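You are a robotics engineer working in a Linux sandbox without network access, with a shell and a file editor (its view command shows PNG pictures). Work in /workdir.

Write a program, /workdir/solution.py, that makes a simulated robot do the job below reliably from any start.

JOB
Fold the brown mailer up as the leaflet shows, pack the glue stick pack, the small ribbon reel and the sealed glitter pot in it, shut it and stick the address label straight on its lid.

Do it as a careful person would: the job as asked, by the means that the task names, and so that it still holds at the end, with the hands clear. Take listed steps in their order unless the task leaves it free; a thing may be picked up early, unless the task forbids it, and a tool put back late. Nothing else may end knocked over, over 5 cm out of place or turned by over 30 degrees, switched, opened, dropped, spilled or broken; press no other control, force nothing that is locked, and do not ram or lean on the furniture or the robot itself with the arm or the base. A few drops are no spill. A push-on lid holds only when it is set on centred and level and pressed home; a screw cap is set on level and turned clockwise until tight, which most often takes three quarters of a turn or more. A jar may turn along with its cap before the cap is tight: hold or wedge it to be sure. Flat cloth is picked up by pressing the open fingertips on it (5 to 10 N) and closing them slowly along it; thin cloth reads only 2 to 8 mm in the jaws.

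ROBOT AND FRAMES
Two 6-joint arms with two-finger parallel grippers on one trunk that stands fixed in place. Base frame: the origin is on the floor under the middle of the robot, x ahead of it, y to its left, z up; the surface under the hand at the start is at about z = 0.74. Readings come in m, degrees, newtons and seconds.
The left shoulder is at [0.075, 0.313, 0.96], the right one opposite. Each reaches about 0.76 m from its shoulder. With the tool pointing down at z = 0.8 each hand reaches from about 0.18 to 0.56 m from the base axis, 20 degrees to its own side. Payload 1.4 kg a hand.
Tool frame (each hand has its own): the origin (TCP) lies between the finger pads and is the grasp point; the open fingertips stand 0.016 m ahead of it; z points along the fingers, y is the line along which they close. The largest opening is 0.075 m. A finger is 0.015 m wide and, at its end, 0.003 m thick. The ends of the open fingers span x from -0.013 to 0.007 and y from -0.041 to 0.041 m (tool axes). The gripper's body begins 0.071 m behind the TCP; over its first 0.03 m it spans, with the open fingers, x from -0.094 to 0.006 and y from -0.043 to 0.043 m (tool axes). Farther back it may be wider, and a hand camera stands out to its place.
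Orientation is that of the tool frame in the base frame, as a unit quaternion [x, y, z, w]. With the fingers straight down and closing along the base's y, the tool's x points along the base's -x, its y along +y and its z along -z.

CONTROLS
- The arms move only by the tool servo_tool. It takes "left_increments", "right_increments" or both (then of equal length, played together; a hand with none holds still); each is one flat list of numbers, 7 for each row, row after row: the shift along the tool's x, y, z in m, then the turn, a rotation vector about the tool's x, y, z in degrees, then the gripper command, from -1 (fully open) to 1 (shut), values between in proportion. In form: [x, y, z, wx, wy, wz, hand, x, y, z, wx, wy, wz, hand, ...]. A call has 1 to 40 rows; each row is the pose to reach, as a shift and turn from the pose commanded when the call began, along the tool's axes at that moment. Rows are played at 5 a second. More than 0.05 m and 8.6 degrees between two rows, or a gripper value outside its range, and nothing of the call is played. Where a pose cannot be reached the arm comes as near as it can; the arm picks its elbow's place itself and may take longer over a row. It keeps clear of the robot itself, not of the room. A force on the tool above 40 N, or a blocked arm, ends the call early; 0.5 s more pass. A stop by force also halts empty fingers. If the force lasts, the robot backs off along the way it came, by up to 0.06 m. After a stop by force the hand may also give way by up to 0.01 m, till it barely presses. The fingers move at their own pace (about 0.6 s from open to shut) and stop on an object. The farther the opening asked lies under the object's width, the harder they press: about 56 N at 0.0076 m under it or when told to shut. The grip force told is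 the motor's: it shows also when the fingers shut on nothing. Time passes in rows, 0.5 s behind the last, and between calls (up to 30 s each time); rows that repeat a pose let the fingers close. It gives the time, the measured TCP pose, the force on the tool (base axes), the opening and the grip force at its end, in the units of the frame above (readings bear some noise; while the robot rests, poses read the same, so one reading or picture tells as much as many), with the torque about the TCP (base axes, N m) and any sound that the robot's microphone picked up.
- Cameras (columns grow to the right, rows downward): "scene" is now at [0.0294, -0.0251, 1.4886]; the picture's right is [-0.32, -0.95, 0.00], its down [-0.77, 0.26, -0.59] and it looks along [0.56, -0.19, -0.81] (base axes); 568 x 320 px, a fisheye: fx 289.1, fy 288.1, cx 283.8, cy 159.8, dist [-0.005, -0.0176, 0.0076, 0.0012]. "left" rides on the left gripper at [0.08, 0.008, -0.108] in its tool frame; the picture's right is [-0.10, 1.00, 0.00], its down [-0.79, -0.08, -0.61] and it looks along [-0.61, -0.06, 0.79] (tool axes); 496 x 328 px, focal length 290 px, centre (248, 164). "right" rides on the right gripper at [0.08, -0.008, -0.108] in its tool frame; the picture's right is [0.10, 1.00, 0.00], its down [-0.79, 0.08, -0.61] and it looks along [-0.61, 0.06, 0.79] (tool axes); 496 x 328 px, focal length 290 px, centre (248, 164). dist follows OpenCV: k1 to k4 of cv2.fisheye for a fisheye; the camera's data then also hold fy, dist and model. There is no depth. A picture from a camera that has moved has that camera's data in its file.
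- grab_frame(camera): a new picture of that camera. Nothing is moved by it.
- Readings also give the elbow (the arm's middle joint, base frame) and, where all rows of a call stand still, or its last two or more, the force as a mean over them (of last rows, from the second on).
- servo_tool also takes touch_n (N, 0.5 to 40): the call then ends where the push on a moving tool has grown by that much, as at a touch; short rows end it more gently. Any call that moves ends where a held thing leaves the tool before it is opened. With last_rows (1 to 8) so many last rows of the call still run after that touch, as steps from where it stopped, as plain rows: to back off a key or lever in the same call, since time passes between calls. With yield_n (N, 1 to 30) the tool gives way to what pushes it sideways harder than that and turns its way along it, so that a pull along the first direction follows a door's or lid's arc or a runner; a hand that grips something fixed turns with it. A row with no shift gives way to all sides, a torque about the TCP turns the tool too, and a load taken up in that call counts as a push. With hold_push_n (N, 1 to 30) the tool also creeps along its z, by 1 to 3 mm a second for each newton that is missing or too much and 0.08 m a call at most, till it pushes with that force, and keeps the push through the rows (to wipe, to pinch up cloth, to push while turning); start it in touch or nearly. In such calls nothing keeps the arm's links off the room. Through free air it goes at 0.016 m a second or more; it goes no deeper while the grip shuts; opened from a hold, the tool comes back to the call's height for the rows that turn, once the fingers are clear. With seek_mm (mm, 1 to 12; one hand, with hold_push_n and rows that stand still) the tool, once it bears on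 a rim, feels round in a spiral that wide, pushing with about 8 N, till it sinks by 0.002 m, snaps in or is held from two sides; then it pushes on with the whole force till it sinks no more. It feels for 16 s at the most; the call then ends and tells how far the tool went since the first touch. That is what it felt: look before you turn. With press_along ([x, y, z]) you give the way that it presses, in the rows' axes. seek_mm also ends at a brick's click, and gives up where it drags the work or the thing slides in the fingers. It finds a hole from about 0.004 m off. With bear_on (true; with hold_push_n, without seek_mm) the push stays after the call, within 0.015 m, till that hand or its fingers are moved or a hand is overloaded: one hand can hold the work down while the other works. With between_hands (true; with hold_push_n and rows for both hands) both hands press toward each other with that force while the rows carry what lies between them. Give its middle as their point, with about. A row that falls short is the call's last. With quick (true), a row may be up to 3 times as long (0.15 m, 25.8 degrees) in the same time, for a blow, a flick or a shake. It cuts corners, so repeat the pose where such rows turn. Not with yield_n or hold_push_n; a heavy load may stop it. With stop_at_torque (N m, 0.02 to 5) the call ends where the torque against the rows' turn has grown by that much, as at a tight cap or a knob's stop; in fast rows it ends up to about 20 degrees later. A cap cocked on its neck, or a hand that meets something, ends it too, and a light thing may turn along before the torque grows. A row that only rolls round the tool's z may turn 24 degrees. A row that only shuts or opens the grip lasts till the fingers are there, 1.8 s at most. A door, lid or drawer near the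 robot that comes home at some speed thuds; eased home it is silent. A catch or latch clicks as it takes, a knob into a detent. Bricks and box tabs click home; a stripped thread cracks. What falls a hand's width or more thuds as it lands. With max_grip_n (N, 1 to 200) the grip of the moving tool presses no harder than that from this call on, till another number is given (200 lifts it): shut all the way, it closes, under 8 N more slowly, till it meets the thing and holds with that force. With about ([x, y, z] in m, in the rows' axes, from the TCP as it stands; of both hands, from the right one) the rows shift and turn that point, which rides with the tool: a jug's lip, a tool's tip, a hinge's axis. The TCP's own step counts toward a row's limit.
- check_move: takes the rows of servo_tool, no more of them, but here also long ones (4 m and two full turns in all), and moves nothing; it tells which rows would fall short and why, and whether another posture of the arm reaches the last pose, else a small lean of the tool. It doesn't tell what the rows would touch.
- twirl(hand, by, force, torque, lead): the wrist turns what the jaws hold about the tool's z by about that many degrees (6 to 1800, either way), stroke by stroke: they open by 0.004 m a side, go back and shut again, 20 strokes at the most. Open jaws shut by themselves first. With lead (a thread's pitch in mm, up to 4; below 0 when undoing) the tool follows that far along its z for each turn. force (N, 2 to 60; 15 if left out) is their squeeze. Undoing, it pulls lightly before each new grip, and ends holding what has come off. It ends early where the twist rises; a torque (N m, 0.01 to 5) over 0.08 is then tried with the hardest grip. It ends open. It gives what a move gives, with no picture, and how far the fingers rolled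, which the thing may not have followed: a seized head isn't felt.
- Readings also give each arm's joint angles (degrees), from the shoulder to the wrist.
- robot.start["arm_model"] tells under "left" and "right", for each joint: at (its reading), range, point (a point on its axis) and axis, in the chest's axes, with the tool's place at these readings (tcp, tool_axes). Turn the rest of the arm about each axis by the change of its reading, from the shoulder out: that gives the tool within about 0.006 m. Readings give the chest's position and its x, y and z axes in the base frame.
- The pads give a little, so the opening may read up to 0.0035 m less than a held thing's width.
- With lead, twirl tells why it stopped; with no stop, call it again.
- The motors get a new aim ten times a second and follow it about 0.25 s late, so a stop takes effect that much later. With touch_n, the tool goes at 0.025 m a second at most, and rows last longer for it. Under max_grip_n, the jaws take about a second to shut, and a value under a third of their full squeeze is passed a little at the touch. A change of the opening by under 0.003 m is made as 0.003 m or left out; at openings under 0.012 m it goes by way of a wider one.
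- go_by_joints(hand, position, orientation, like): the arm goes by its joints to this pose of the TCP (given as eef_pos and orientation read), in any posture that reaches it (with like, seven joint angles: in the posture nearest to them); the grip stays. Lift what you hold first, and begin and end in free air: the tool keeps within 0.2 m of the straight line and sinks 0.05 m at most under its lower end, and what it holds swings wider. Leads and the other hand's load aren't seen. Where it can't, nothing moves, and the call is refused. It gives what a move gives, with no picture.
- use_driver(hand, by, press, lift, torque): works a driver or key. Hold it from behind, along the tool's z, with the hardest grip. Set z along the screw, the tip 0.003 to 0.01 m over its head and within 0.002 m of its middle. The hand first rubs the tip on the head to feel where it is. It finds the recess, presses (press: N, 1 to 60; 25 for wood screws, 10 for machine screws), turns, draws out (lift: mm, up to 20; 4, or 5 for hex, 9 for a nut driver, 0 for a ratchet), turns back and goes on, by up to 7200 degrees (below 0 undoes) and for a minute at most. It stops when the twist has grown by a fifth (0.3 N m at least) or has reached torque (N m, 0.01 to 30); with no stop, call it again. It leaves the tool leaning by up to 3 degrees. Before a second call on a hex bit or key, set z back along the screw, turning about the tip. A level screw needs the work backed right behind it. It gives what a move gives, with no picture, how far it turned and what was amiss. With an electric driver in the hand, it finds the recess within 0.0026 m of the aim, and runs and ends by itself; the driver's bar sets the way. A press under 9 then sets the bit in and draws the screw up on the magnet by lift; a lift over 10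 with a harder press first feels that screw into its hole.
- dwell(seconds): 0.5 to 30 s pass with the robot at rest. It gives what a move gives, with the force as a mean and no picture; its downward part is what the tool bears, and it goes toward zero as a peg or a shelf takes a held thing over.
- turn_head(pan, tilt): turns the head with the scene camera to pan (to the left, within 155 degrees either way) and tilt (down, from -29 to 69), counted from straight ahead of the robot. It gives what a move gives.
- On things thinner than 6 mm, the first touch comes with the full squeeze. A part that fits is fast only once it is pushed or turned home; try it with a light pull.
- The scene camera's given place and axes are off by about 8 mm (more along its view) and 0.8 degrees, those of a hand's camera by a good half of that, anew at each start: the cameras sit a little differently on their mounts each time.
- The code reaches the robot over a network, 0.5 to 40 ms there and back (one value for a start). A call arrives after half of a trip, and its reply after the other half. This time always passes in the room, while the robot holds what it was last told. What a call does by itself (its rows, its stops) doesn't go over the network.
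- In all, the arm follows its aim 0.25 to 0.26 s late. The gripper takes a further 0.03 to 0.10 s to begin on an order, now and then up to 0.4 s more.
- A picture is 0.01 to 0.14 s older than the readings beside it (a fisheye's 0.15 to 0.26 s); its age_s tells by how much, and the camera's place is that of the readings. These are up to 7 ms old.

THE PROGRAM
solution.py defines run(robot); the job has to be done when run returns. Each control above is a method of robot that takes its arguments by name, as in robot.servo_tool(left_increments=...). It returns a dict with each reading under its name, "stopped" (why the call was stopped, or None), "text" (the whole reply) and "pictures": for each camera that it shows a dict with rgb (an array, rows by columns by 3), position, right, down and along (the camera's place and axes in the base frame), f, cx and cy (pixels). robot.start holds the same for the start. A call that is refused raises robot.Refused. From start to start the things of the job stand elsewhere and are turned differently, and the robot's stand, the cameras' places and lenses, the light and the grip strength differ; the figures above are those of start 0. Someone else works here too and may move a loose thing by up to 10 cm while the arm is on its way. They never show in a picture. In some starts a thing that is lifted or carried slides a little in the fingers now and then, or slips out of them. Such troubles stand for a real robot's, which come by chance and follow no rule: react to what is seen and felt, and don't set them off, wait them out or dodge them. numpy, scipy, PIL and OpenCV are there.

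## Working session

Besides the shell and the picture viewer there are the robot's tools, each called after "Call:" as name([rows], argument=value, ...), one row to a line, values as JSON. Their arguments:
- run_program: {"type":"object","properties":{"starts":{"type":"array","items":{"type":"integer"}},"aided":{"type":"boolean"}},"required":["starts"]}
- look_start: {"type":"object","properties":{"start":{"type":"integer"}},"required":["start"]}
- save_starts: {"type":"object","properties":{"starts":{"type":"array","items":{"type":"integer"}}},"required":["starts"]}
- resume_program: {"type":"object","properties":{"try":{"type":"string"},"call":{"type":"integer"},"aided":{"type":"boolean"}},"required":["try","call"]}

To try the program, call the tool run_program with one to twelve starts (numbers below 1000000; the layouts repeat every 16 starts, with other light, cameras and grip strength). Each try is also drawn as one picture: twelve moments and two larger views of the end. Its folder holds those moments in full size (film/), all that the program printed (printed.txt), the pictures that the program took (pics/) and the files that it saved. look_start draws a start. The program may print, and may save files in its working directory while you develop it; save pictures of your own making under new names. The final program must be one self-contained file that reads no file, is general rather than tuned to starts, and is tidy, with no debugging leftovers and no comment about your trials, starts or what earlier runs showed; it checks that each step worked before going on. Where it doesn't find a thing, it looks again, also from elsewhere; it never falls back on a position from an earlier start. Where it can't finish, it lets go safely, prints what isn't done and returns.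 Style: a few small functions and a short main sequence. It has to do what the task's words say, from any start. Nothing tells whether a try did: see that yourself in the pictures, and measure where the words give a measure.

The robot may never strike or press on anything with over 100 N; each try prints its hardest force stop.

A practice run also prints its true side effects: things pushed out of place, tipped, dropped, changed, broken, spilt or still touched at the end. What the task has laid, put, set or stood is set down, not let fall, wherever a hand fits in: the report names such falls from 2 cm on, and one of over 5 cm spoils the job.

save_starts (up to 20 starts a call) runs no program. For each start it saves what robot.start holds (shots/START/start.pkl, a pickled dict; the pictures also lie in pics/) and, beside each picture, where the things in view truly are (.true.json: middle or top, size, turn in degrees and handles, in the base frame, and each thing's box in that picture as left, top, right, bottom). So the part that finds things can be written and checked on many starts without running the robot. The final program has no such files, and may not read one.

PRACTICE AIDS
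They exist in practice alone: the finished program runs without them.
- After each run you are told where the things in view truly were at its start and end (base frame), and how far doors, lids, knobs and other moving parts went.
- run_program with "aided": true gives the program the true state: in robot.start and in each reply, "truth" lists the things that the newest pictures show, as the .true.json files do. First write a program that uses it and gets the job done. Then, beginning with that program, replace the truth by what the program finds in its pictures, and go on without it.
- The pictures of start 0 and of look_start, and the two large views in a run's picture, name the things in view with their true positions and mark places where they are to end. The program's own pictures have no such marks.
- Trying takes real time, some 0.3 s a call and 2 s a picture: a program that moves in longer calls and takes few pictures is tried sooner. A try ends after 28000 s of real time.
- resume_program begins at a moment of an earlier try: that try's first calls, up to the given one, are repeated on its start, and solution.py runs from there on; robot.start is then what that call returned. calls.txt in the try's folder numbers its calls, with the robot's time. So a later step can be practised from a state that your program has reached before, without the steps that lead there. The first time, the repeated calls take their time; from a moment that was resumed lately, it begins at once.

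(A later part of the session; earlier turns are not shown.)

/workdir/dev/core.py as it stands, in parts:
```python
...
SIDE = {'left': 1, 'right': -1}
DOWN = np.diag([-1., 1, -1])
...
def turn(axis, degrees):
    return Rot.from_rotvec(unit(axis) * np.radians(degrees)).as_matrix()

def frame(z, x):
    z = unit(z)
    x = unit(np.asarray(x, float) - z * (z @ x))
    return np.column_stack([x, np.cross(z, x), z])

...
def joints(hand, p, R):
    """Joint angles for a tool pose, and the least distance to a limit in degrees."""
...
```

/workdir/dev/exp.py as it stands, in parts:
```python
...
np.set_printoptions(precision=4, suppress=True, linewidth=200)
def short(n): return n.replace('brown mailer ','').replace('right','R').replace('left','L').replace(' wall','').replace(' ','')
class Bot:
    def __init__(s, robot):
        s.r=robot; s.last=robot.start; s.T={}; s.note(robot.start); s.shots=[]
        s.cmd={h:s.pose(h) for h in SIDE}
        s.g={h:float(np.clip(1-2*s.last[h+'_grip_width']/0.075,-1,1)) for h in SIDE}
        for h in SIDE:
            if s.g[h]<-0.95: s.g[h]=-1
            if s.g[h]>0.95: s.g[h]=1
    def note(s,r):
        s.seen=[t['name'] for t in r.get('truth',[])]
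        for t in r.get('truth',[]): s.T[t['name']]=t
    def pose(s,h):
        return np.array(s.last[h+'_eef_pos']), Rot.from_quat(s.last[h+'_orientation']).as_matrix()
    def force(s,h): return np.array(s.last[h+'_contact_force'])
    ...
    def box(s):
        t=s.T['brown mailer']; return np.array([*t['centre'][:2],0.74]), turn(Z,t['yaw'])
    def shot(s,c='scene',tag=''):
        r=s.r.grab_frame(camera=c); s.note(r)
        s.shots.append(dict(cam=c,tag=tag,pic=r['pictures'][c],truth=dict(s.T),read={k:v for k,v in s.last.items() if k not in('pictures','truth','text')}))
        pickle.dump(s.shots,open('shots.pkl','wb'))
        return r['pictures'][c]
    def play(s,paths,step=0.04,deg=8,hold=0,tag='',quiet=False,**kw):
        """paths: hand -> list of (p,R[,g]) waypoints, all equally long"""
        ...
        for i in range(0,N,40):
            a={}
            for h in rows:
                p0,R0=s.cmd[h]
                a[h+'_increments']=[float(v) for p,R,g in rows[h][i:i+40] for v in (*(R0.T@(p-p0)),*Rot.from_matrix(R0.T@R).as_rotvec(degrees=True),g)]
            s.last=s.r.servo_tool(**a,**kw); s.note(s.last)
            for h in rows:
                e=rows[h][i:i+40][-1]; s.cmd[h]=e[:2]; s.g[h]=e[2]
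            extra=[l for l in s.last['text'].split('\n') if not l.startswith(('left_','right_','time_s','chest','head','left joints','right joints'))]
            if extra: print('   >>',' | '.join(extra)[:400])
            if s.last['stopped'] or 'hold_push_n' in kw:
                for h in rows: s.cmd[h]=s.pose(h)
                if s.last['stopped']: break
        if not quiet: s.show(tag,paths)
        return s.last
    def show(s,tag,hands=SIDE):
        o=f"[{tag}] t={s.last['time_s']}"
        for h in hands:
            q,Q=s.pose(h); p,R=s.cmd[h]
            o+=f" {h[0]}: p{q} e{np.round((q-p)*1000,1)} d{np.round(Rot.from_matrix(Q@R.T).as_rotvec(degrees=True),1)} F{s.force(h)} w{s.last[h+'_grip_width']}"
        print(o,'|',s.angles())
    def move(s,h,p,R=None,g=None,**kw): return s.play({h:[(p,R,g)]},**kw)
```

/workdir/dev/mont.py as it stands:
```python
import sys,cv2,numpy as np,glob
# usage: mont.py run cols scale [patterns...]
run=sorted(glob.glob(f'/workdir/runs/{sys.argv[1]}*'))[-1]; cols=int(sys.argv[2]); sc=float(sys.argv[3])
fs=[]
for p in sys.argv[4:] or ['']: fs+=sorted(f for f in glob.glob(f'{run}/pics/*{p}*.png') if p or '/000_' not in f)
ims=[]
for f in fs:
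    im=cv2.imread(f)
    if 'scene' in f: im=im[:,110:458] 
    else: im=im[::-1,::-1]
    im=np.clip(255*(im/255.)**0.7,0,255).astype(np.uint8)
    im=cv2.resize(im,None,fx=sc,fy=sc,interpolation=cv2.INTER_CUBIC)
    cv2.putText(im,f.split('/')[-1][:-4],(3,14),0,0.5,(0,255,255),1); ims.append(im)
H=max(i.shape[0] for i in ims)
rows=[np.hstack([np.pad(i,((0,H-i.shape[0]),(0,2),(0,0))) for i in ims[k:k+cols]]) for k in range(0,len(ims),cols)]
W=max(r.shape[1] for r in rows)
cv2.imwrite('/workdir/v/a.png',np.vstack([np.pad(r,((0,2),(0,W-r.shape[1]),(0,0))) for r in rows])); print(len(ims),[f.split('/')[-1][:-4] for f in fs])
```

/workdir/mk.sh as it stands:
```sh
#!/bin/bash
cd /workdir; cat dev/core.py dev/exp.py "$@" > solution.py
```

Call:
run_program(starts=[14], aided=true)

```text
start 14: the program ran to its end; ended at 33 s after 40 calls; force stops 0; side effects: order box is still touched; picture: runs/005_start14/film.png
truly, at the start (base frame, m): brown mailer middle [0.38, -0.017, 0.741], turned -87.0 degrees; glue stick pack middle [0.333, 0.278, 0.761], turned 171.0 degrees; brown mailer inside top [0.384, -0.017, 0.743], turned -87.0 degrees; small ribbon reel middle [0.367, 0.35, 0.764], turned -15.0 degrees; sealed glitter pot middle [0.476, 0.353, 0.765], turned -123.0 degrees; address label middle [0.352, -0.329, 0.815], turned -85.0 degrees; brown mailer right front ear middle [0.31, -0.128, 0.741], turned to -0.0 degrees (shut 90.0, open 0.0); brown mailer front wall middle [0.302, -0.022, 0.741], turned to 0.0 degrees (shut 90.0, open 0.0); brown mailer right outer wall middle [0.387, -0.132, 0.741], turned to -0.0 degrees (shut 90.0, open 0.0); brown mailer right wall top middle [0.388, -0.162, 0.741], turned to -0.0 degrees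 (shut 90.0, open 0.0); brown mailer right inner wall middle [0.39, -0.191, 0.741], turned to -0.0 degrees (shut 90.0, open 0.0); brown mailer right back ear middle [0.463, -0.12, 0.741], turned to 0.0 degrees (shut 90.0, open 0.0); brown mailer back wall middle [0.458, -0.012, 0.741], turned to -0.0 degrees (shut 90.0, open 0.0); brown mailer left front ear middle [0.297, 0.086, 0.741], turned to -0.0 degrees (shut 90.0, open 0.0); brown mailer left outer wall middle [0.373, 0.098, 0.741], turned to -0.0 degrees (shut 90.0, open 0.0); brown mailer left inner wall middle [0.37, 0.157, 0.741], turned to -0.0 degrees (shut 90.0, open 0.0)
truly, at the end (base frame, m): brown mailer middle [0.38, -0.017, 0.741], turned -87.0 degrees; brown mailer inside top [0.384, -0.017, 0.743], turned -87.0 degrees; address label middle [0.352, -0.329, 0.815], turned -85.0 degrees; brown mailer right wall top middle [0.388, -0.162, 0.742], turned to -0.0 degrees (shut 90.0, open 0.0); brown mailer right inner wall middle [0.39, -0.191, 0.742], turned to -0.0 degrees (shut 90.0, open 0.0); brown mailer back wall middle [0.458, -0.013, 0.741], turned to 0.0 degrees (shut 90.0, open 0.0); brown mailer left outer wall middle [0.373, 0.098, 0.741], turned to 0.0 degrees (shut 90.0, open 0.0); brown mailer front wall middle [0.302, -0.022, 0.741], turned to 0.0 degrees (shut 90.0, open 0.0); brown mailer right outer wall middle [0.387, -0.132, 0.741], turned to 0.0 degrees (shut 90.0, open 0.0); brown mailer left back ear middle [0.45, 0.094, 0.741], turned to 0.0 degrees (shut 90.0, open 0.0); brown mailer left front ear middle [0.297, 0.085, 0.742], turned to 0.0 degrees (shut 90.0, open 0.0); brown mailer left wall top middle [0.371, 0.127, 0.742], turned to -0.0 degrees (shut 90.0, open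 0.0); brown mailer right front ear middle [0.31, -0.129, 0.742], turned to 0.0 degrees (shut 90.0, open 0.0); brown mailer right back ear middle [0.463, -0.12, 0.741], turned to 0.0 degrees (shut 90.0, open 0.0); brown mailer left inner wall middle [0.37, 0.156, 0.742], turned to -0.0 degrees (shut 90.0, open 0.0); brown mailer lid middle [0.534, -0.008, 0.741], turned to -0.0 degrees (shut 90.0, open 0.0)
truly, parts that move: brown mailer right front ear turns from 90 (shut) to 0 (open) degrees: -0 at the start, -0 to -0 on the way, 0 at the end; brown mailer front wall turns from 90 (shut) to 0 (open) degrees: 0 at the start, 0 to 0 on the way, 0 at the end; brown mailer right outer wall turns from 90 (shut) to 0 (open) degrees: -0 at the start, -0 to -0 on the way, 0 at the end; brown mailer right wall top turns from 90 (shut) to 0 (open) degrees: -0 at the start, -0 to -0 on the way, -0 at the end; brown mailer right inner wall turns from 90 (shut) to 0 (open) degrees: -0 at the start, -0 to -0 on the way, -0 at the end; brown mailer right back ear turns from 90 (shut) to 0 (open) degrees: 0 at the start, 0 to 0 on the way, 0 at the end; brown mailer back wall turns from 90 (shut) to 0 (open) degrees: -0 at the start, -0 to -0 on the way, 0 at the end; brown mailer left front ear turns from 90 (shut) to 0 (open) degrees: -0 at the start, -0 to -0 on the way, 0 at the end
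22] e[ 3.6  2.2 17.1] d[ 0.7 -1.  -0.3] F[-1.8  0.   7.9] w0.0 | box [0.38, -0.017, 0.741] -87.0 t0 
[z0.005] t=16.1 r: p[ 0.4001 -0.2288  0.7738] e[ 8.7  5.2 13.7] d[ 1.7 -2.  -0.1] F[0.  0.6 5.1] w0.0 | box [0.38, -0.017, 0.741] -87.0 t0 
[z0] t=17.3 r: p[ 0.4002 -0.2288  0.7734] e[ 8.8  5.2 18.3] d[ 1.7 -2.  -0.1] F[-0.3  1.   8.9] w0.0 | box [0.38, -0.017, 0.741] -87.0 t0 
[z-0.005] t=18.4 r: p[ 0.4006 -0.2284  0.7726] e[ 9.2  5.6 22.5] d[ 1.7 -1.9 -0.5] F[-1.6  0.9 11.4] w0.0 | box [0.38, -0.017, 0.741] -87.0 t0 
[z-0.01] t=19.6 r: p[ 0.401  -0.228   0.7719] e[ 9.6  6.  26.8] d[ 1.7 -1.5 -0.8] F[-2.2  0.7 13.1] w0.0 | box [0.38, -0.017, 0.741] -87.0 t0 
[u0.205] t=20.8 r: p[ 0.401  -0.2254  0.7714] e[10.   1.6 22.3] d[ 1.7 -1.7 -0.7] F[-1.5 -1.1 11.4] w0.0 | box [0.38, -0.017, 0.741] -87.0 t0 
[u0.2] t=21.9 r: p[ 0.4011 -0.2251  0.7709] e[10.4 -3.1 21.8] d[ 1.  -1.6 -0.8] F[-2.3 -3.1 12.6] w0.0 | box [0.38, -0.017, 0.741] -87.0 t0 
[u0.195] t=23.1 r: p[ 0.4015 -0.2246  0.7705] e[11.  -7.6 21.4] d[ 0.2 -1.7 -1.4] F[-2.9 -3.2 13.8] w0.0 | box [0.38, -0.017, 0.741] -87.0 t0 
[u0.19] t=24.2 r: p[ 0.4025 -0.2179  0.7619] e[12.3 -5.9 12.8] d[-0.9 -2.2 -0.9] F[ 0.2 -2.1  6.8] w0.0 | box [0.38, -0.017, 0.741] -87.0 t0 
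[u0.185] t=25.4 r: p[ 0.4032 -0.2173  0.7617] e[ 13.2 -10.3  12.6] d[-1.2 -2.3 -1.3] F[-1.  -3.7  6.5] w0.0 | box [0.38, -0.017, 0.741] -87.0 t0 
[a0] t=26.3 r: p[ 0.4021 -0.2141  0.7617] e[12.2 -8.6  6.6] d[-1.4 -2.2 -0.9] F[ 1.1 -2.3  3. ] w0.0 | box [0.38, -0.017, 0.741] -87.0 t0 
[a5] t=27.3 r: p[ 0.3993 -0.2126  0.7629] e[ 9.4 -7.4 -0.5] d[-1.2 -1.7 -0.7] F[ 2.9 -1.8  0.9] w0.0 | box [0.38, -0.017, 0.741] -87.0 t0 
[a10] t=28.2 r: p[ 0.3934 -0.2082  0.7689] e[ 3.6 -4.1 -2.7] d[-1.  -0.4 -0.2] F[ 1.1  0.2 -1.2] w0.0 | box [0.38, -0.017, 0.741] -87.0 t0 
[a15] t=29.2 r: p[ 0.3906 -0.2071  0.7762] e[ 0.9 -4.8 -3.5] d[-1.  -0.1 -0.3] F[ 1.3 -0.2 -0.8] w0.0 | box [0.38, -0.017, 0.741] -87.0 t0 
[a20] t=30.2 r: p[ 0.3883 -0.2038  0.7836] e[-1.3 -4.  -4. ] d[-1.   0.2 -0.2] F[ 0.5  0.  -0.5] w0.0 | box [0.38, -0.017, 0.741] -87.0 t0 
[a30] t=31.1 r: p[ 0.3893 -0.1968  0.798 ] e[ 0.1 -4.  -4.6] d[-0.9  0.1 -0.3] F[ 1.4 -0.3 -0.4] w0.0 | box [0.38, -0.017, 0.741] -87.0 t0 
[a40] t=32.1 r: p[ 0.3882 -0.1869  0.8125] e[-0.5 -3.6 -3.7] d[-0.9  0.2 -0.3] F[-0.1 -1.  -1.2] w0.0 | box [0.38, -0.017, 0.741] -87.0 t0 
[a50] t=33.1 r: p[ 0.3891 -0.175   0.8235] e[ 1.  -3.4 -4.4] d[-0.8  0.2 -0.3] F[-0.9  0.1 -0.9] w0.0 | box [0.38, -0.017, 0.741] -87.0 t0
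```

```bash
cd /workdir; head -14 runs/005_start14/printed.txt | cut -d'|' -f1; python3 dev/mont.py 005 4 0.8
```

```text
[a] t=3.5 l: p[0.3766 0.015  0.841 ] e[-1.8  2.   1. ] d[-0.1 -0.  -0.3] F[-2.2  1.4  0. ] w0.06 r: p[ 0.3911 -0.2356  0.8823] e[-0.4  1.1  2.3] d[-0.1 -0.6 -0.1] F[2.8 1.  1.2] w0.0 
[above] t=4.5 l: p[0.3791 0.0138 0.7789] e[0.7 0.8 3.9] d[-0.3 -0.2 -0.3] F[0.  0.6 1.5] w0.06 
[z0.025] t=5.7 l: p[0.3791 0.0137 0.7682] e[0.7 0.7 3.2] d[-0.3 -0.2 -0.3] F[ 0.8 -0.2  0.2] w0.06 
[z0.02] t=6.8 l: p[0.3792 0.0131 0.7634] e[0.8 0.1 3.4] d[-0.3 -0.2 -0.3] F[-0.3  0.3  0.9] w0.06 
[z0.015] t=8.0 l: p[0.3795 0.0128 0.7613] e[ 1.1 -0.2  6.3] d[-0.3 -0.4 -0.3] F[-0.2  0.   3.1] w0.06 
[z0.01] t=9.1 l: p[0.3795 0.0127 0.761 ] e[ 1.1 -0.3 11. ] d[-0.3 -0.4 -0.3] F[-0.6  1.2  4.1] w0.06 
[z0.005] t=10.3 l: p[0.3793 0.0127 0.7604] e[ 0.9 -0.3 15.4] d[-0.4 -0.4 -0.3] F[-0.2  1.8  6. ] w0.06 
[z0] t=11.4 l: p[0.3792 0.0126 0.7601] e[ 0.8 -0.4 20.1] d[-0.5 -0.2 -0.3] F[-0.6  1.8  7.4] w0.06 
[z-0.005] t=12.6 l: p[0.3796 0.0122 0.7599] e[ 1.2 -0.8 24.9] d[-0.5 -0.2 -0.3] F[-1.8  2.1  8. ] w0.0598 
[r above] t=13.8 r: p[ 0.3917 -0.2345  0.787 ] e[ 0.3 -0.5  1.9] d[-0.2 -0.2 -0.4] F[-0.2  0.3  1.5] w0.0 
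[z0.01] t=15.0 r: p[ 0.395  -0.2318  0.7822] e[ 3.6  2.2 17.1] d[ 0.7 -1.  -0.3] F[-1.8  0.   7.9] w0.0 
[z0.005] t=16.1 r: p[ 0.4001 -0.2288  0.7738] e[ 8.7  5.2 13.7] d[ 1.7 -2.  -0.1] F[0.  0.6 5.1] w0.0 
[z0] t=17.3 r: p[ 0.4002 -0.2288  0.7734] e[ 8.8  5.2 18.3] d[ 1.7 -2.  -0.1] F[-0.3  1.   8.9] w0.0 
[z-0.005] t=18.4 r: p[ 0.4006 -0.2284  0.7726] e[ 9.2  5.6 22.5] d[ 1.7 -1.9 -0.5] F[-1.6  0.9 11.4] w0.0 
11 ['002_scene', '004_left', '005_right', '016_left', '018_right', '025_right', '032_right', '036_right', '041_right', '044_right', '045_scene']
```

View /workdir/v/a.png

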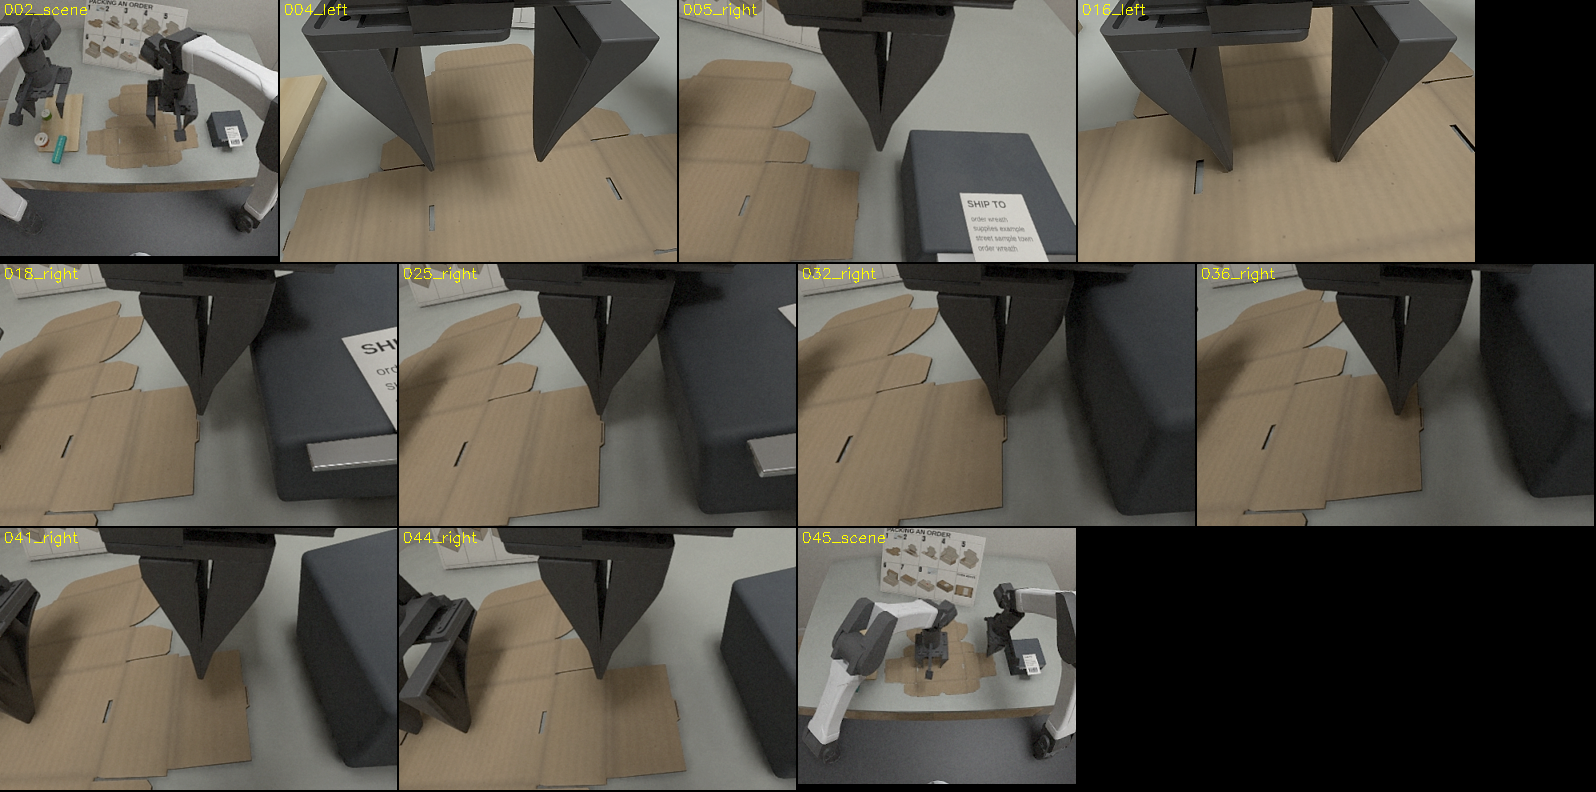

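```bash
cd /workdir; python3 - <<'EOF'
s=open('dev/exp.py').read()
s=s.replace("def short(n)","""_log=open('log.txt','w',buffering=1)
_print=print
def print(*a): _print(*a,file=_log)
def tip(q,R): return np.asarray(q)-0.016*R[:,2]
def sind(a): return np.sin(np.radians(a))
def cosd(a): return np.cos(np.radians(a))
def short(n)""")
s=s.replace("""p{q} e{np.round((q-p)*1000,1)} d{np.round(Rot.from_matrix(Q@R.T).as_rotvec(degrees=True),1)} F{s.force(h)} w{s.last[h+'_grip_width']}\"""","""{fmt(B.T@(q+0.016*Q[:,2]-oo)*1000)} e{fmt(B.T@(q-p)*1000)} F{fmt(B.T@s.force(h))}\"""")
s=s.replace("""        o=f"[{tag}] t={s.last['time_s']}\"""","""        o=f"[{tag}]"; oo,B=s.box() if 'brown mailer' in s.T else (np.zeros(3),np.eye(3))""")
s=s.replace("class Bot:","def fmt(v): return '('+' '.join(f'{x:.0f}' for x in v)+')'\nclass Bot:")
s=s.replace("""f"box {m.get('centre')} {m.get('yaw')} t{m.get('tilt')} \"""","""f"{fmt(1000*np.array(m.get('centre',[])))} {m.get('yaw')} t{m.get('tilt')} \"""")
open('dev/exp.py','w').write(s)
EOF
cat > dev/e3.py <<'EOF'
def run(robot):
    b=Bot(robot)
    robot.turn_head(pan=0,tilt=62); b.shot()
    o,B=b.box(); U,V=B[:,0],B[:,1]
    P=lambda u,v,w: o+B@[u,v,w]
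    RL=frame(-Z+0.7*U,-V); Rr=frame(-Z-0.5*U+0.35*V,U)
    b.play({'left':[(tip(P(-0.02,0,0.10),RL),RL,1)],'right':[(tip(P(0.05,-0.118,0.1),Rr),Rr,1)]},tag='a')
    b.move('left',tip(P(-0.02,0,0.01),RL),tag='above')
    b.move('left',tip(P(-0.02,0,-0.03),RL),tag='press',step=0.01)
    b.move('right',tip(P(0.05,-0.118,0.02),Rr),Rr,tag='r above')
    b.shot('right')
    for z in (0.005,0,-0.005):
        b.move('right',tip(P(0.05,-0.118,z),Rr),tag=f'z{z}')
    b.shot('right')
    for v in (-0.11,-0.105,-0.1,-0.095,-0.09):
        b.move('right',tip(P(0.05,v,-0.004),Rr),tag=f'v{v}')
    b.shot('right')
    for a in (0,5,10,15,20,30,40,50,60,70,80,90):
        r=0.04
        b.move('right',tip(P(0.05,-0.0515-r*cosd(a),r*sind(a)),Rr),tag=f'a{a}')
        if a in(10,30,50,90): b.shot('right')
    b.shot()
    b.move('right',tip(P(0.05,-0.12,0.05),Rr),tag='back'); b.shot('right')
    for k in range(3): b.last=robot.dwell(seconds=3); b.note(b.last); b.show('dwell',[])
    b.shot()
EOF
./mk.sh dev/e3.py
```

```text
(no output)
```

Call:
run_program(starts=[14], aided=true)

```text
start 14: the program ran to its end; ended at 35 s after 40 calls; force stops 0; side effects: order box is still touched; picture: runs/006_start14/film.png
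truly, at the start (base frame, m): brown mailer middle [0.38, -0.017, 0.741], turned -87.0 degrees; glue stick pack middle [0.333, 0.278, 0.761], turned 171.0 degrees; brown mailer inside top [0.384, -0.017, 0.743], turned -87.0 degrees; small ribbon reel middle [0.367, 0.35, 0.764], turned -15.0 degrees; sealed glitter pot middle [0.476, 0.353, 0.765], turned -123.0 degrees; address label middle [0.352, -0.329, 0.815], turned -85.0 degrees; brown mailer right front ear middle [0.31, -0.128, 0.741], turned to -0.0 degrees (shut 90.0, open 0.0); brown mailer front wall middle [0.302, -0.022, 0.741], turned to 0.0 degrees (shut 90.0, open 0.0); brown mailer right outer wall middle [0.387, -0.132, 0.741], turned to -0.0 degrees (shut 90.0, open 0.0); brown mailer right wall top middle [0.388, -0.162, 0.741], turned to -0.0 degrees (shut 90.0, open 0.0); brown mailer right inner wall middle [0.39, -0.191, 0.741], turned to -0.0 degrees (shut 90.0, open 0.0); brown mailer right back ear middle [0.463, -0.12, 0.741], turned to 0.0 degrees (shut 90.0, open 0.0); brown mailer back wall middle [0.458, -0.012, 0.741], turned to -0.0 degrees (shut 90.0, open 0.0); brown mailer left front ear middle [0.297, 0.086, 0.741], turned to -0.0 degrees (shut 90.0, open 0.0); brown mailer left outer wall middle [0.373, 0.098, 0.741], turned to -0.0 degrees (shut 90.0, open 0.0); brown mailer left inner wall middle [0.37, 0.157, 0.741], turned to -0.0 degrees (shut 90.0, open 0.0)
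truly, at the end (base frame, m): brown mailer middle [0.385, -0.03, 0.741], turned -87.0 degrees; glue stick pack middle [0.333, 0.278, 0.761], turned 171.0 degrees; brown mailer inside top [0.389, -0.03, 0.743], turned -87.0 degrees; small ribbon reel middle [0.367, 0.35, 0.764], turned -15.0 degrees; sealed glitter pot middle [0.476, 0.353, 0.765], turned -123.0 degrees; address label middle [0.352, -0.329, 0.815], turned -85.0 degrees; brown mailer back wall middle [0.463, -0.025, 0.741], turned to 0.0 degrees (shut 90.0, open 0.0); brown mailer left outer wall middle [0.378, 0.085, 0.742], turned to 0.2 degrees (shut 90.0, open 0.0); brown mailer front wall middle [0.307, -0.034, 0.742], turned to 0.1 degrees (shut 90.0, open 0.0); brown mailer right front ear middle [0.314, -0.141, 0.742], turned to 0.0 degrees (shut 90.0, open 0.0); brown mailer left back ear middle [0.455, 0.082, 0.742], turned to 0.0 degrees (shut 90.0, open 0.0); brown mailer left front ear middle [0.302, 0.073, 0.742], turned to 0.0 degrees (shut 90.0, open 0.0); brown mailer left wall top middle [0.376, 0.115, 0.742], turned to -0.0 degrees (shut 90.0, open 0.0); brown mailer left inner wall middle [0.375, 0.144, 0.742], turned to -0.0 degrees (shut 90.0, open 0.0); brown mailer right outer wall middle [0.391, -0.145, 0.741], turned to 0.0 degrees (shut 90.0, open 0.0); brown mailer lid middle [0.539, -0.021, 0.742], turned to -0.0 degrees (shut 90.0, open 0.0)
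truly, parts that move: brown mailer right front ear turns from 90 (shut) to 0 (open) degrees: -0 at the start, -0 to -0 on the way, 0 at the end; brown mailer front wall turns from 90 (shut) to 0 (open) degrees: 0 at the start, 0 to 0.1 on the way, 0.1 at the end; brown mailer right outer wall turns from 90 (shut) to 0 (open) degrees: -0 at the start, -0 to -0 on the way, 0 at the end; brown mailer right wall top turns from 90 (shut) to 0 (open) degrees: -0 at the start, -0 to -0 on the way, -0 at the end; brown mailer right inner wall turns from 90 (shut) to 0 (open) degrees: -0 at the start, -0 to -0 on the way, 0 at the end; brown mailer right back ear turns from 90 (shut) to 0 (open) degrees: 0 at the start, 0 to 0 on the way, 0 at the end; brown mailer back wall turns from 90 (shut) to 0 (open) degrees: -0 at the start, -0 to -0 on the way, 0 at the end; brown mailer left front ear turns from 90 (shut) to 0 (open) degrees: -0 at the start, -0 to -0 on the way, 0 at the end
```

```bash
cd /workdir; cat runs/006_start14/log.txt; python3 dev/mont.py 006 4 0.8
```

```text
[a] l: (-22 1 101) e(-2 1 1) F(1 1 0) r: (51 -117 99) e(1 1 -1) F(2 -0 -0) | (380 -17 741) -87.0 t0 
[above] l: (-20 3 12) e(0 3 2) F(-1 -1 0) | (380 -17 741) -87.0 t0 
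[press] l: (-20 5 7) e(11 8 36) F(-4 -2 11) | (384 -29 741) -87.0 t0 
[r above] r: (37 -120 21) e(-1 1 1) F(-1 0 -1) | (384 -29 741) -87.0 t0 
[z0.005] r: (36 -119 7) e(-2 2 2) F(-0 -0 2) | (384 -29 741) -87.0 t0 
[z0] r: (36 -120 3) e(-1 2 3) F(1 -1 6) | (384 -29 741) -87.0 t0 
[z-0.005] r: (36 -120 2) e(-1 2 7) F(4 -6 14) | (384 -29 741) -87.0 t0 
[v-0.11] r: (37 -119 2) e(-1 -6 6) F(5 -12 22) | (384 -29 741) -87.0 t0 
[v-0.105] r: (37 -118 2) e(-1 -10 6) F(7 -14 26) | (384 -29 741) -87.0 t0 
[v-0.1] r: (37 -118 2) e(-0 -14 6) F(7 -16 28) | (384 -29 741) -87.0 t0 
[v-0.095] r: (37 -118 2) e(-0 -19 6) F(7 -17 31) | (384 -29 741) -87.0 t0 
[v-0.09] r: (38 -117 2) e(-0 -23 6) F(7 -16 32) | (384 -29 741) -87.0 t0 
[a0] r: (38 -118 2) e(-0 -22 3) F(4 -12 22) | (384 -29 741) -87.0 t0 
[a5] r: (38 -117 3) e(-0 -22 -1) F(4 -11 17) | (384 -29 741) -87.0 t0 
[a10] r: (37 -119 3) e(-0 -22 -4) F(1 -8 10) | (385 -29 741) -87.0 t0 
[a15] r: (38 -102 9) e(0 -7 -2) F(0 -0 1) | (385 -29 741) -87.0 t0 
[a20] r: (38 -98 10) e(-0 -4 -3) F(-0 -1 -2) | (385 -29 741) -87.0 t0 
[a30] r: (37 -93 18) e(-1 -3 -2) F(-0 0 -1) | (385 -29 741) -87.0 t0 
[a40] r: (37 -89 24) e(-1 -2 -2) F(-1 1 -1) | (385 -29 741) -87.0 t0 
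[a50] r: (39 -83 29) e(1 -1 -2) F(-1 -0 -0) | (385 -29 741) -87.0 t0 
[a60] r: (38 -77 33) e(1 -1 -2) F(1 0 -0) | (385 -29 741) -87.0 t0 
[a70] r: (39 -70 37) e(1 -0 -1) F(1 -0 -2) | (385 -29 741) -87.0 t0 
[a80] r: (36 -62 41) e(-1 1 2) F(0 -0 1) | (385 -30 741) -87.0 t0 
[a90] r: (36 -56 41) e(-1 0 1) F(1 -1 -0) | (385 -30 741) -87.0 t0 
[back] r: (37 -122 50) e(0 2 0) F(-0 2 -1) | (385 -30 741) -87.0 t0 
[dwell] | (385 -30 741) -87.0 t0 
[dwell] | (385 -30 741) -87.0 t0 
[dwell] | (385 -30 741) -87.0 t0 
11 ['002_scene', '008_right', '012_right', '019_right', '023_right', '028_right', '031_right', '037_right', '038_scene', '040_right', '045_scene']
```

View /workdir/v/a.png

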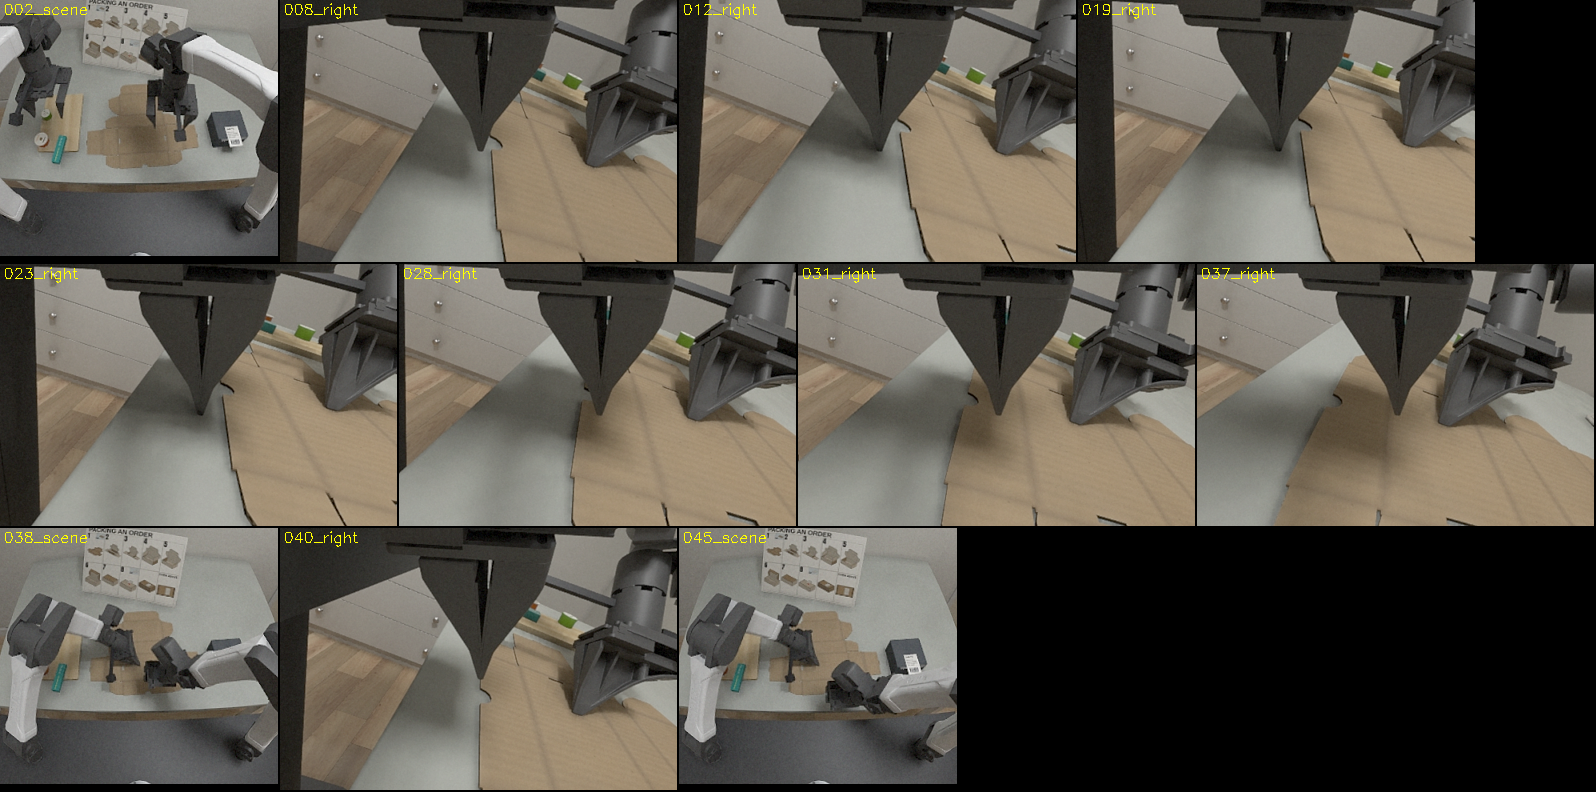

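```bash
cd /workdir; cat >> dev/core.py <<'EOF'

def forward(hand, q):
    """Tool pose for joint angles, and the Jacobian of the TCP (per radian)."""
    s = SIDE[hand]
    links = [([0.06, 0.3 * s, 0.96], -s * Z, 0), ([0.02, 0, 0], Y, 0), ([0, 0, 0.264], Y, 90),
             ([0.245, 0, 0.06], Y, 90), ([0, 0, -0.074], s * X, 90), ([0, 0, 0], s * Z, 0)]
    p, R, axes, points = np.zeros(3), np.eye(3), [], []
    for (offset, axis, zero), angle in zip(links, q):
        p = p + R @ offset
        axes.append(R @ axis)
        points.append(p)
        R = R @ turn(axis, angle - zero)
    p = p + R @ [-0.044, 0, -0.1663]
    return p, R @ DOWN, np.array([[*np.cross(a, p - o), *a] for a, o in zip(axes, points)]).T
EOF
python3 - <<'EOF'
s=open('/workdir/dev/exp.py').read()
s=s.replace("            extra=[l for","            s.hist.append(dict(cmd=dict(s.cmd),kw=kw,tag=tag,read={k:v for k,v in s.last.items() if k not in('pictures','truth','text')})); pickle.dump(s.hist,open('hist.pkl','wb'))\n            extra=[l for")
s=s.replace("s.shots=[]","s.shots=[]; s.hist=[]")
open('/workdir/dev/exp.py','w').write(s)
EOF
cat > dev/e4.py <<'EOF'
def run(robot):
    b=Bot(robot)
    robot.turn_head(pan=0,tilt=62); b.shot()
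    o,B=b.box(); U,V=B[:,0],B[:,1]
    P=lambda u,v,w: o+B@[u,v,w]
    RL=frame(-Z+0.3*U,-V); Rr=frame(-Z-0.3*U+0.25*V,U)
    b.play({'left':[(tip(P(-0.02,0,0.10),RL),RL,1)],'right':[(tip(P(0.05,-0.118,0.1),Rr),Rr,1)]},tag='a')
    b.move('left',tip(P(-0.03,0,0.01),RL),tag='above')
    b.move('left',tip(P(-0.036,-0.003,-0.04),RL),tag='press',step=0.01)
    o,B=b.box(); U,V=B[:,0],B[:,1]
    b.move('right',tip(P(0.05,-0.112,0.012),Rr),Rr,tag='r above')
    b.move('right',tip(P(0.05,-0.112,-0.003),Rr),tag='down',step=0.005)
    z=(b.pose('right')[0]+0.016*Rr[:,2])[2]-0.74
    b.move('right',tip(P(0.05,-0.112,z),Rr),tag='ease')
    b.shot('right')
    for v in (-0.108,-0.104,-0.1,-0.096,-0.092):
        b.move('right',tip(P(0.05,v,z),Rr),tag=f'v{v}')
    b.shot('right')
    for a in (5,10,15,20,30,40,50,60,70,80,90):
        r=0.042
        b.move('right',tip(P(0.05,-0.0515-r*cosd(a),z+r*sind(a)),Rr),tag=f'a{a}')
        if a in(10,30,50,90): b.shot('right')
    b.shot()
    b.move('right',tip(P(0.05,-0.12,0.05),Rr),tag='back'); b.shot('right')
    for k in range(3): b.last=robot.dwell(seconds=3); b.note(b.last); b.show('dwell',[])
    b.shot()
EOF
./mk.sh dev/e4.py
```

```text
(no output)
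```

Call:
run_program(starts=[14], aided=true)

```text
start 14: the program ran to its end; ended at 34 s after 37 calls; force stops 0; side effects: order box is still touched; picture: runs/007_start14/film.png
truly, at the start (base frame, m): brown mailer middle [0.38, -0.017, 0.741], turned -87.0 degrees; glue stick pack middle [0.333, 0.278, 0.761], turned 171.0 degrees; brown mailer inside top [0.384, -0.017, 0.743], turned -87.0 degrees; small ribbon reel middle [0.367, 0.35, 0.764], turned -15.0 degrees; sealed glitter pot middle [0.476, 0.353, 0.765], turned -123.0 degrees; address label middle [0.352, -0.329, 0.815], turned -85.0 degrees; brown mailer right front ear middle [0.31, -0.128, 0.741], turned to -0.0 degrees (shut 90.0, open 0.0); brown mailer front wall middle [0.302, -0.022, 0.741], turned to 0.0 degrees (shut 90.0, open 0.0); brown mailer right outer wall middle [0.387, -0.132, 0.741], turned to -0.0 degrees (shut 90.0, open 0.0); brown mailer right wall top middle [0.388, -0.162, 0.741], turned to -0.0 degrees (shut 90.0, open 0.0); brown mailer right inner wall middle [0.39, -0.191, 0.741], turned to -0.0 degrees (shut 90.0, open 0.0); brown mailer right back ear middle [0.463, -0.12, 0.741], turned to 0.0 degrees (shut 90.0, open 0.0); brown mailer back wall middle [0.458, -0.012, 0.741], turned to -0.0 degrees (shut 90.0, open 0.0); brown mailer left front ear middle [0.297, 0.086, 0.741], turned to -0.0 degrees (shut 90.0, open 0.0); brown mailer left outer wall middle [0.373, 0.098, 0.741], turned to -0.0 degrees (shut 90.0, open 0.0); brown mailer left inner wall middle [0.37, 0.157, 0.741], turned to -0.0 degrees (shut 90.0, open 0.0)
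truly, at the end (base frame, m): brown mailer middle [0.38, -0.018, 0.741], turned -87.0 degrees; glue stick pack middle [0.333, 0.278, 0.761], turned 171.0 degrees; brown mailer inside top [0.384, -0.017, 0.743], turned -87.0 degrees; small ribbon reel middle [0.367, 0.35, 0.764], turned -15.0 degrees; sealed glitter pot middle [0.476, 0.353, 0.765], turned -123.0 degrees; address label middle [0.352, -0.329, 0.815], turned -85.0 degrees; brown mailer left outer wall middle [0.373, 0.097, 0.741], turned to 0.0 degrees (shut 90.0, open 0.0); brown mailer back wall middle [0.458, -0.013, 0.741], turned to 0.0 degrees (shut 90.0, open 0.0); brown mailer front wall middle [0.302, -0.022, 0.741], turned to 0.0 degrees (shut 90.0, open 0.0); brown mailer right front ear middle [0.31, -0.129, 0.742], turned to 0.0 degrees (shut 90.0, open 0.0); brown mailer left back ear middle [0.45, 0.094, 0.742], turned to 0.0 degrees (shut 90.0, open 0.0); brown mailer left front ear middle [0.297, 0.085, 0.742], turned to 0.0 degrees (shut 90.0, open 0.0); brown mailer left wall top middle [0.372, 0.127, 0.742], turned to -0.0 degrees (shut 90.0, open 0.0); brown mailer left inner wall middle [0.37, 0.156, 0.742], turned to -0.0 degrees (shut 90.0, open 0.0); brown mailer right outer wall middle [0.387, -0.132, 0.741], turned to 0.0 degrees (shut 90.0, open 0.0); brown mailer lid middle [0.534, -0.009, 0.742], turned to -0.0 degrees (shut 90.0, open 0.0)
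truly, parts that move: brown mailer right front ear turns from 90 (shut) to 0 (open) degrees: -0 at the start, -0 to -0 on the way, 0 at the end; brown mailer front wall turns from 90 (shut) to 0 (open) degrees: 0 at the start, 0 to 0 on the way, 0 at the end; brown mailer right outer wall turns from 90 (shut) to 0 (open) degrees: -0 at the start, -0 to -0 on the way, 0 at the end; brown mailer right wall top turns from 90 (shut) to 0 (open) degrees: -0 at the start, -0 to -0 on the way, -0 at the end; brown mailer right inner wall turns from 90 (shut) to 0 (open) degrees: -0 at the start, -0 to -0 on the way, -0 at the end; brown mailer right back ear turns from 90 (shut) to 0 (open) degrees: 0 at the start, 0 to 0 on the way, 0 at the end; brown mailer back wall turns from 90 (shut) to 0 (open) degrees: -0 at the start, -0 to -0 on the way, 0 at the end; brown mailer left front ear turns from 90 (shut) to 0 (open) degrees: -0 at the start, -0 to -0 on the way, 0 at the end
```

```bash
cd /workdir; cat runs/007_start14/log.txt; python3 dev/mont.py 007 4 0.8 right; python3 - <<'EOF'
import sys,pickle; sys.path.insert(0,'dev')
from core import *
np.set_printoptions(precision=2,suppress=True,linewidth=200)
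H=pickle.load(open('runs/007_start14/hist.pkl','rb'))
for h in SIDE:
  for e in H[:3] if h=='left' else H[3:14]:
    r=e['read']; q=np.delete(r[h+'_joint angles'],2); p,R,J=forward(h,q)
    qc=joints(h,*e['cmd'][h])[0]
    tau=J.T@np.r_[r[h+'_contact_force'],r[h+'_moment']]
    print(h,e['tag'],'dq',q-qc,'tau',tau)
EOF
```

```text
[a] l: (-22 -0 100) e(-2 -1 0) F(-1 -2 -0) r: (50 -116 99) e(0 1 -1) F(-2 3 1) | (380 -17 741) -87.0 t0 
[above] l: (-28 2 12) e(2 2 2) F(-2 -1 0) | (380 -17 741) -87.0 t0 
[press] l: (-28 -0 4) e(7 3 44) F(-6 -3 19) | (380 -17 741) -87.0 t0 
[r above] r: (47 -111 13) e(-3 0 1) F(0 -0 1) | (380 -17 741) -87.0 t0 
[down] r: (49 -111 1) e(-1 1 4) F(1 -1 6) | (380 -17 741) -87.0 t0 
[ease] r: (49 -111 2) e(-1 1 0) F(-0 -0 2) | (380 -17 741) -87.0 t0 
[v-0.108] r: (49 -111 2) e(-1 -3 0) F(-1 -1 2) | (380 -17 741) -87.0 t0 
[v-0.104] r: (51 -106 2) e(1 -2 1) F(1 0 -0) | (380 -17 741) -87.0 t0 
[v-0.1] r: (49 -104 1) e(-1 -4 0) F(1 -3 3) | (380 -17 741) -87.0 t0 
[v-0.096] r: (50 -104 2) e(-0 -7 0) F(2 -4 4) | (380 -17 741) -87.0 t0 
[v-0.092] r: (50 -104 1) e(-0 -11 0) F(1 -5 4) | (380 -17 741) -87.0 t0 
[a5] r: (50 -103 2) e(-0 -10 -3) F(-1 -2 1) | (380 -17 741) -87.0 t0 
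[a10] r: (50 -103 3) e(0 -10 -5) F(-0 -1 -2) | (380 -17 741) -87.0 t0 
[a15] r: (50 -97 10) e(0 -5 -2) F(-0 0 -1) | (380 -17 741) -87.0 t0 
[a20] r: (49 -95 13) e(-1 -4 -2) F(-0 -1 -0) | (380 -17 741) -87.0 t0 
[a30] r: (49 -91 19) e(-0 -3 -3) F(-0 0 -1) | (380 -17 741) -87.0 t0 
[a40] r: (49 -87 25) e(-1 -3 -3) F(-0 -0 -1) | (380 -17 741) -87.0 t0 
[a50] r: (50 -80 31) e(0 -1 -3) F(-0 -0 -1) | (380 -17 741) -87.0 t0 
[a60] r: (51 -74 35) e(1 -1 -2) F(0 -1 -0) | (380 -17 741) -87.0 t0 
[a70] r: (51 -67 40) e(1 -1 -1) F(0 -2 -0) | (380 -17 741) -87.0 t0 
[a80] r: (50 -58 44) e(0 1 1) F(0 -3 1) | (380 -17 741) -87.0 t0 
[a90] r: (50 -51 45) e(0 1 1) F(1 -1 0) | (380 -17 741) -87.0 t0 
[back] r: (51 -119 50) e(1 2 0) F(-1 2 0) | (380 -17 741) -87.0 t0 
[dwell] | (380 -17 741) -87.0 t0 
[dwell] | (380 -18 741) -87.0 t0 
[dwell] | (380 -18 741) -87.0 t0 
8 ['000_right', '010_right', '017_right', '020_right', '025_right', '028_right', '033_right', '036_right']
left a dq [-0.04 -0.19  0.12  0.39  0.28 -0.34] tau [ 0.34  0.34  0.78  0.55 -0.04 -0.1 ]
left above dq [ 0.23 -0.06 -0.69  0.41  0.46  0.05] tau [-0.12  0.43  0.83  0.55  0.04  0.02]
left press dq [-0.35 -5.09 -1.62  6.08 -2.56  0.07] tau [-1.12 -6.53 -1.71  1.31 -0.82 -0.  ]
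right r above dq [ 0.6   0.   -0.12 -0.55  0.65  0.76] tau [ 0.04 -0.15  0.03  0.07 -0.01  0.02]
right down dq [ 0.2  -0.86 -0.09  0.58  0.55  0.46] tau [-0.02 -1.41 -0.52  0.    0.18 -0.04]
right ease dq [ 0.3   0.05  0.05 -0.57  0.55  0.46] tau [ 0.18 -0.58 -0.34 -0.08 -0.02 -0.04]
right v-0.108 dq [ 0.43 -0.33  0.39 -0.34  0.18  0.55] tau [ 0.43 -0.55 -0.24 -0.06 -0.17  0.06]
right v-0.104 dq [ 0.06 -0.41  0.55 -0.32  0.01  0.43] tau [-0.22  0.1   0.16  0.09  0.09 -0.02]
right v-0.1 dq [ 0.56 -0.39  0.51 -0.21  0.03  0.7 ] tau [ 0.37 -0.35  0.52  0.4  -0.09  0.06]
right v-0.096 dq [ 0.46 -0.58  0.29  1.   -0.85  0.66] tau [ 0.48 -0.31  1.05  0.74 -0.16  0.17]
right v-0.092 dq [ 0.75 -0.77  0.57  1.49 -1.24  0.8 ] tau [ 0.73 -0.57  0.82  0.62 -0.38  0.17]
right a5 dq [ 0.45  0.06  0.47  0.66 -1.41  0.62] tau [ 0.61 -0.27  0.01  0.08 -0.32  0.1 ]
right a10 dq [ 0.52  0.51  0.69  0.09 -1.38  0.69] tau [ 0.38  0.61  0.6   0.23 -0.25  0.08]
right a15 dq [ 0.04  0.19  0.38  0.02 -1.04  0.2 ] tau [ 0.    0.07 -0.11 -0.09 -0.1   0.04]
```

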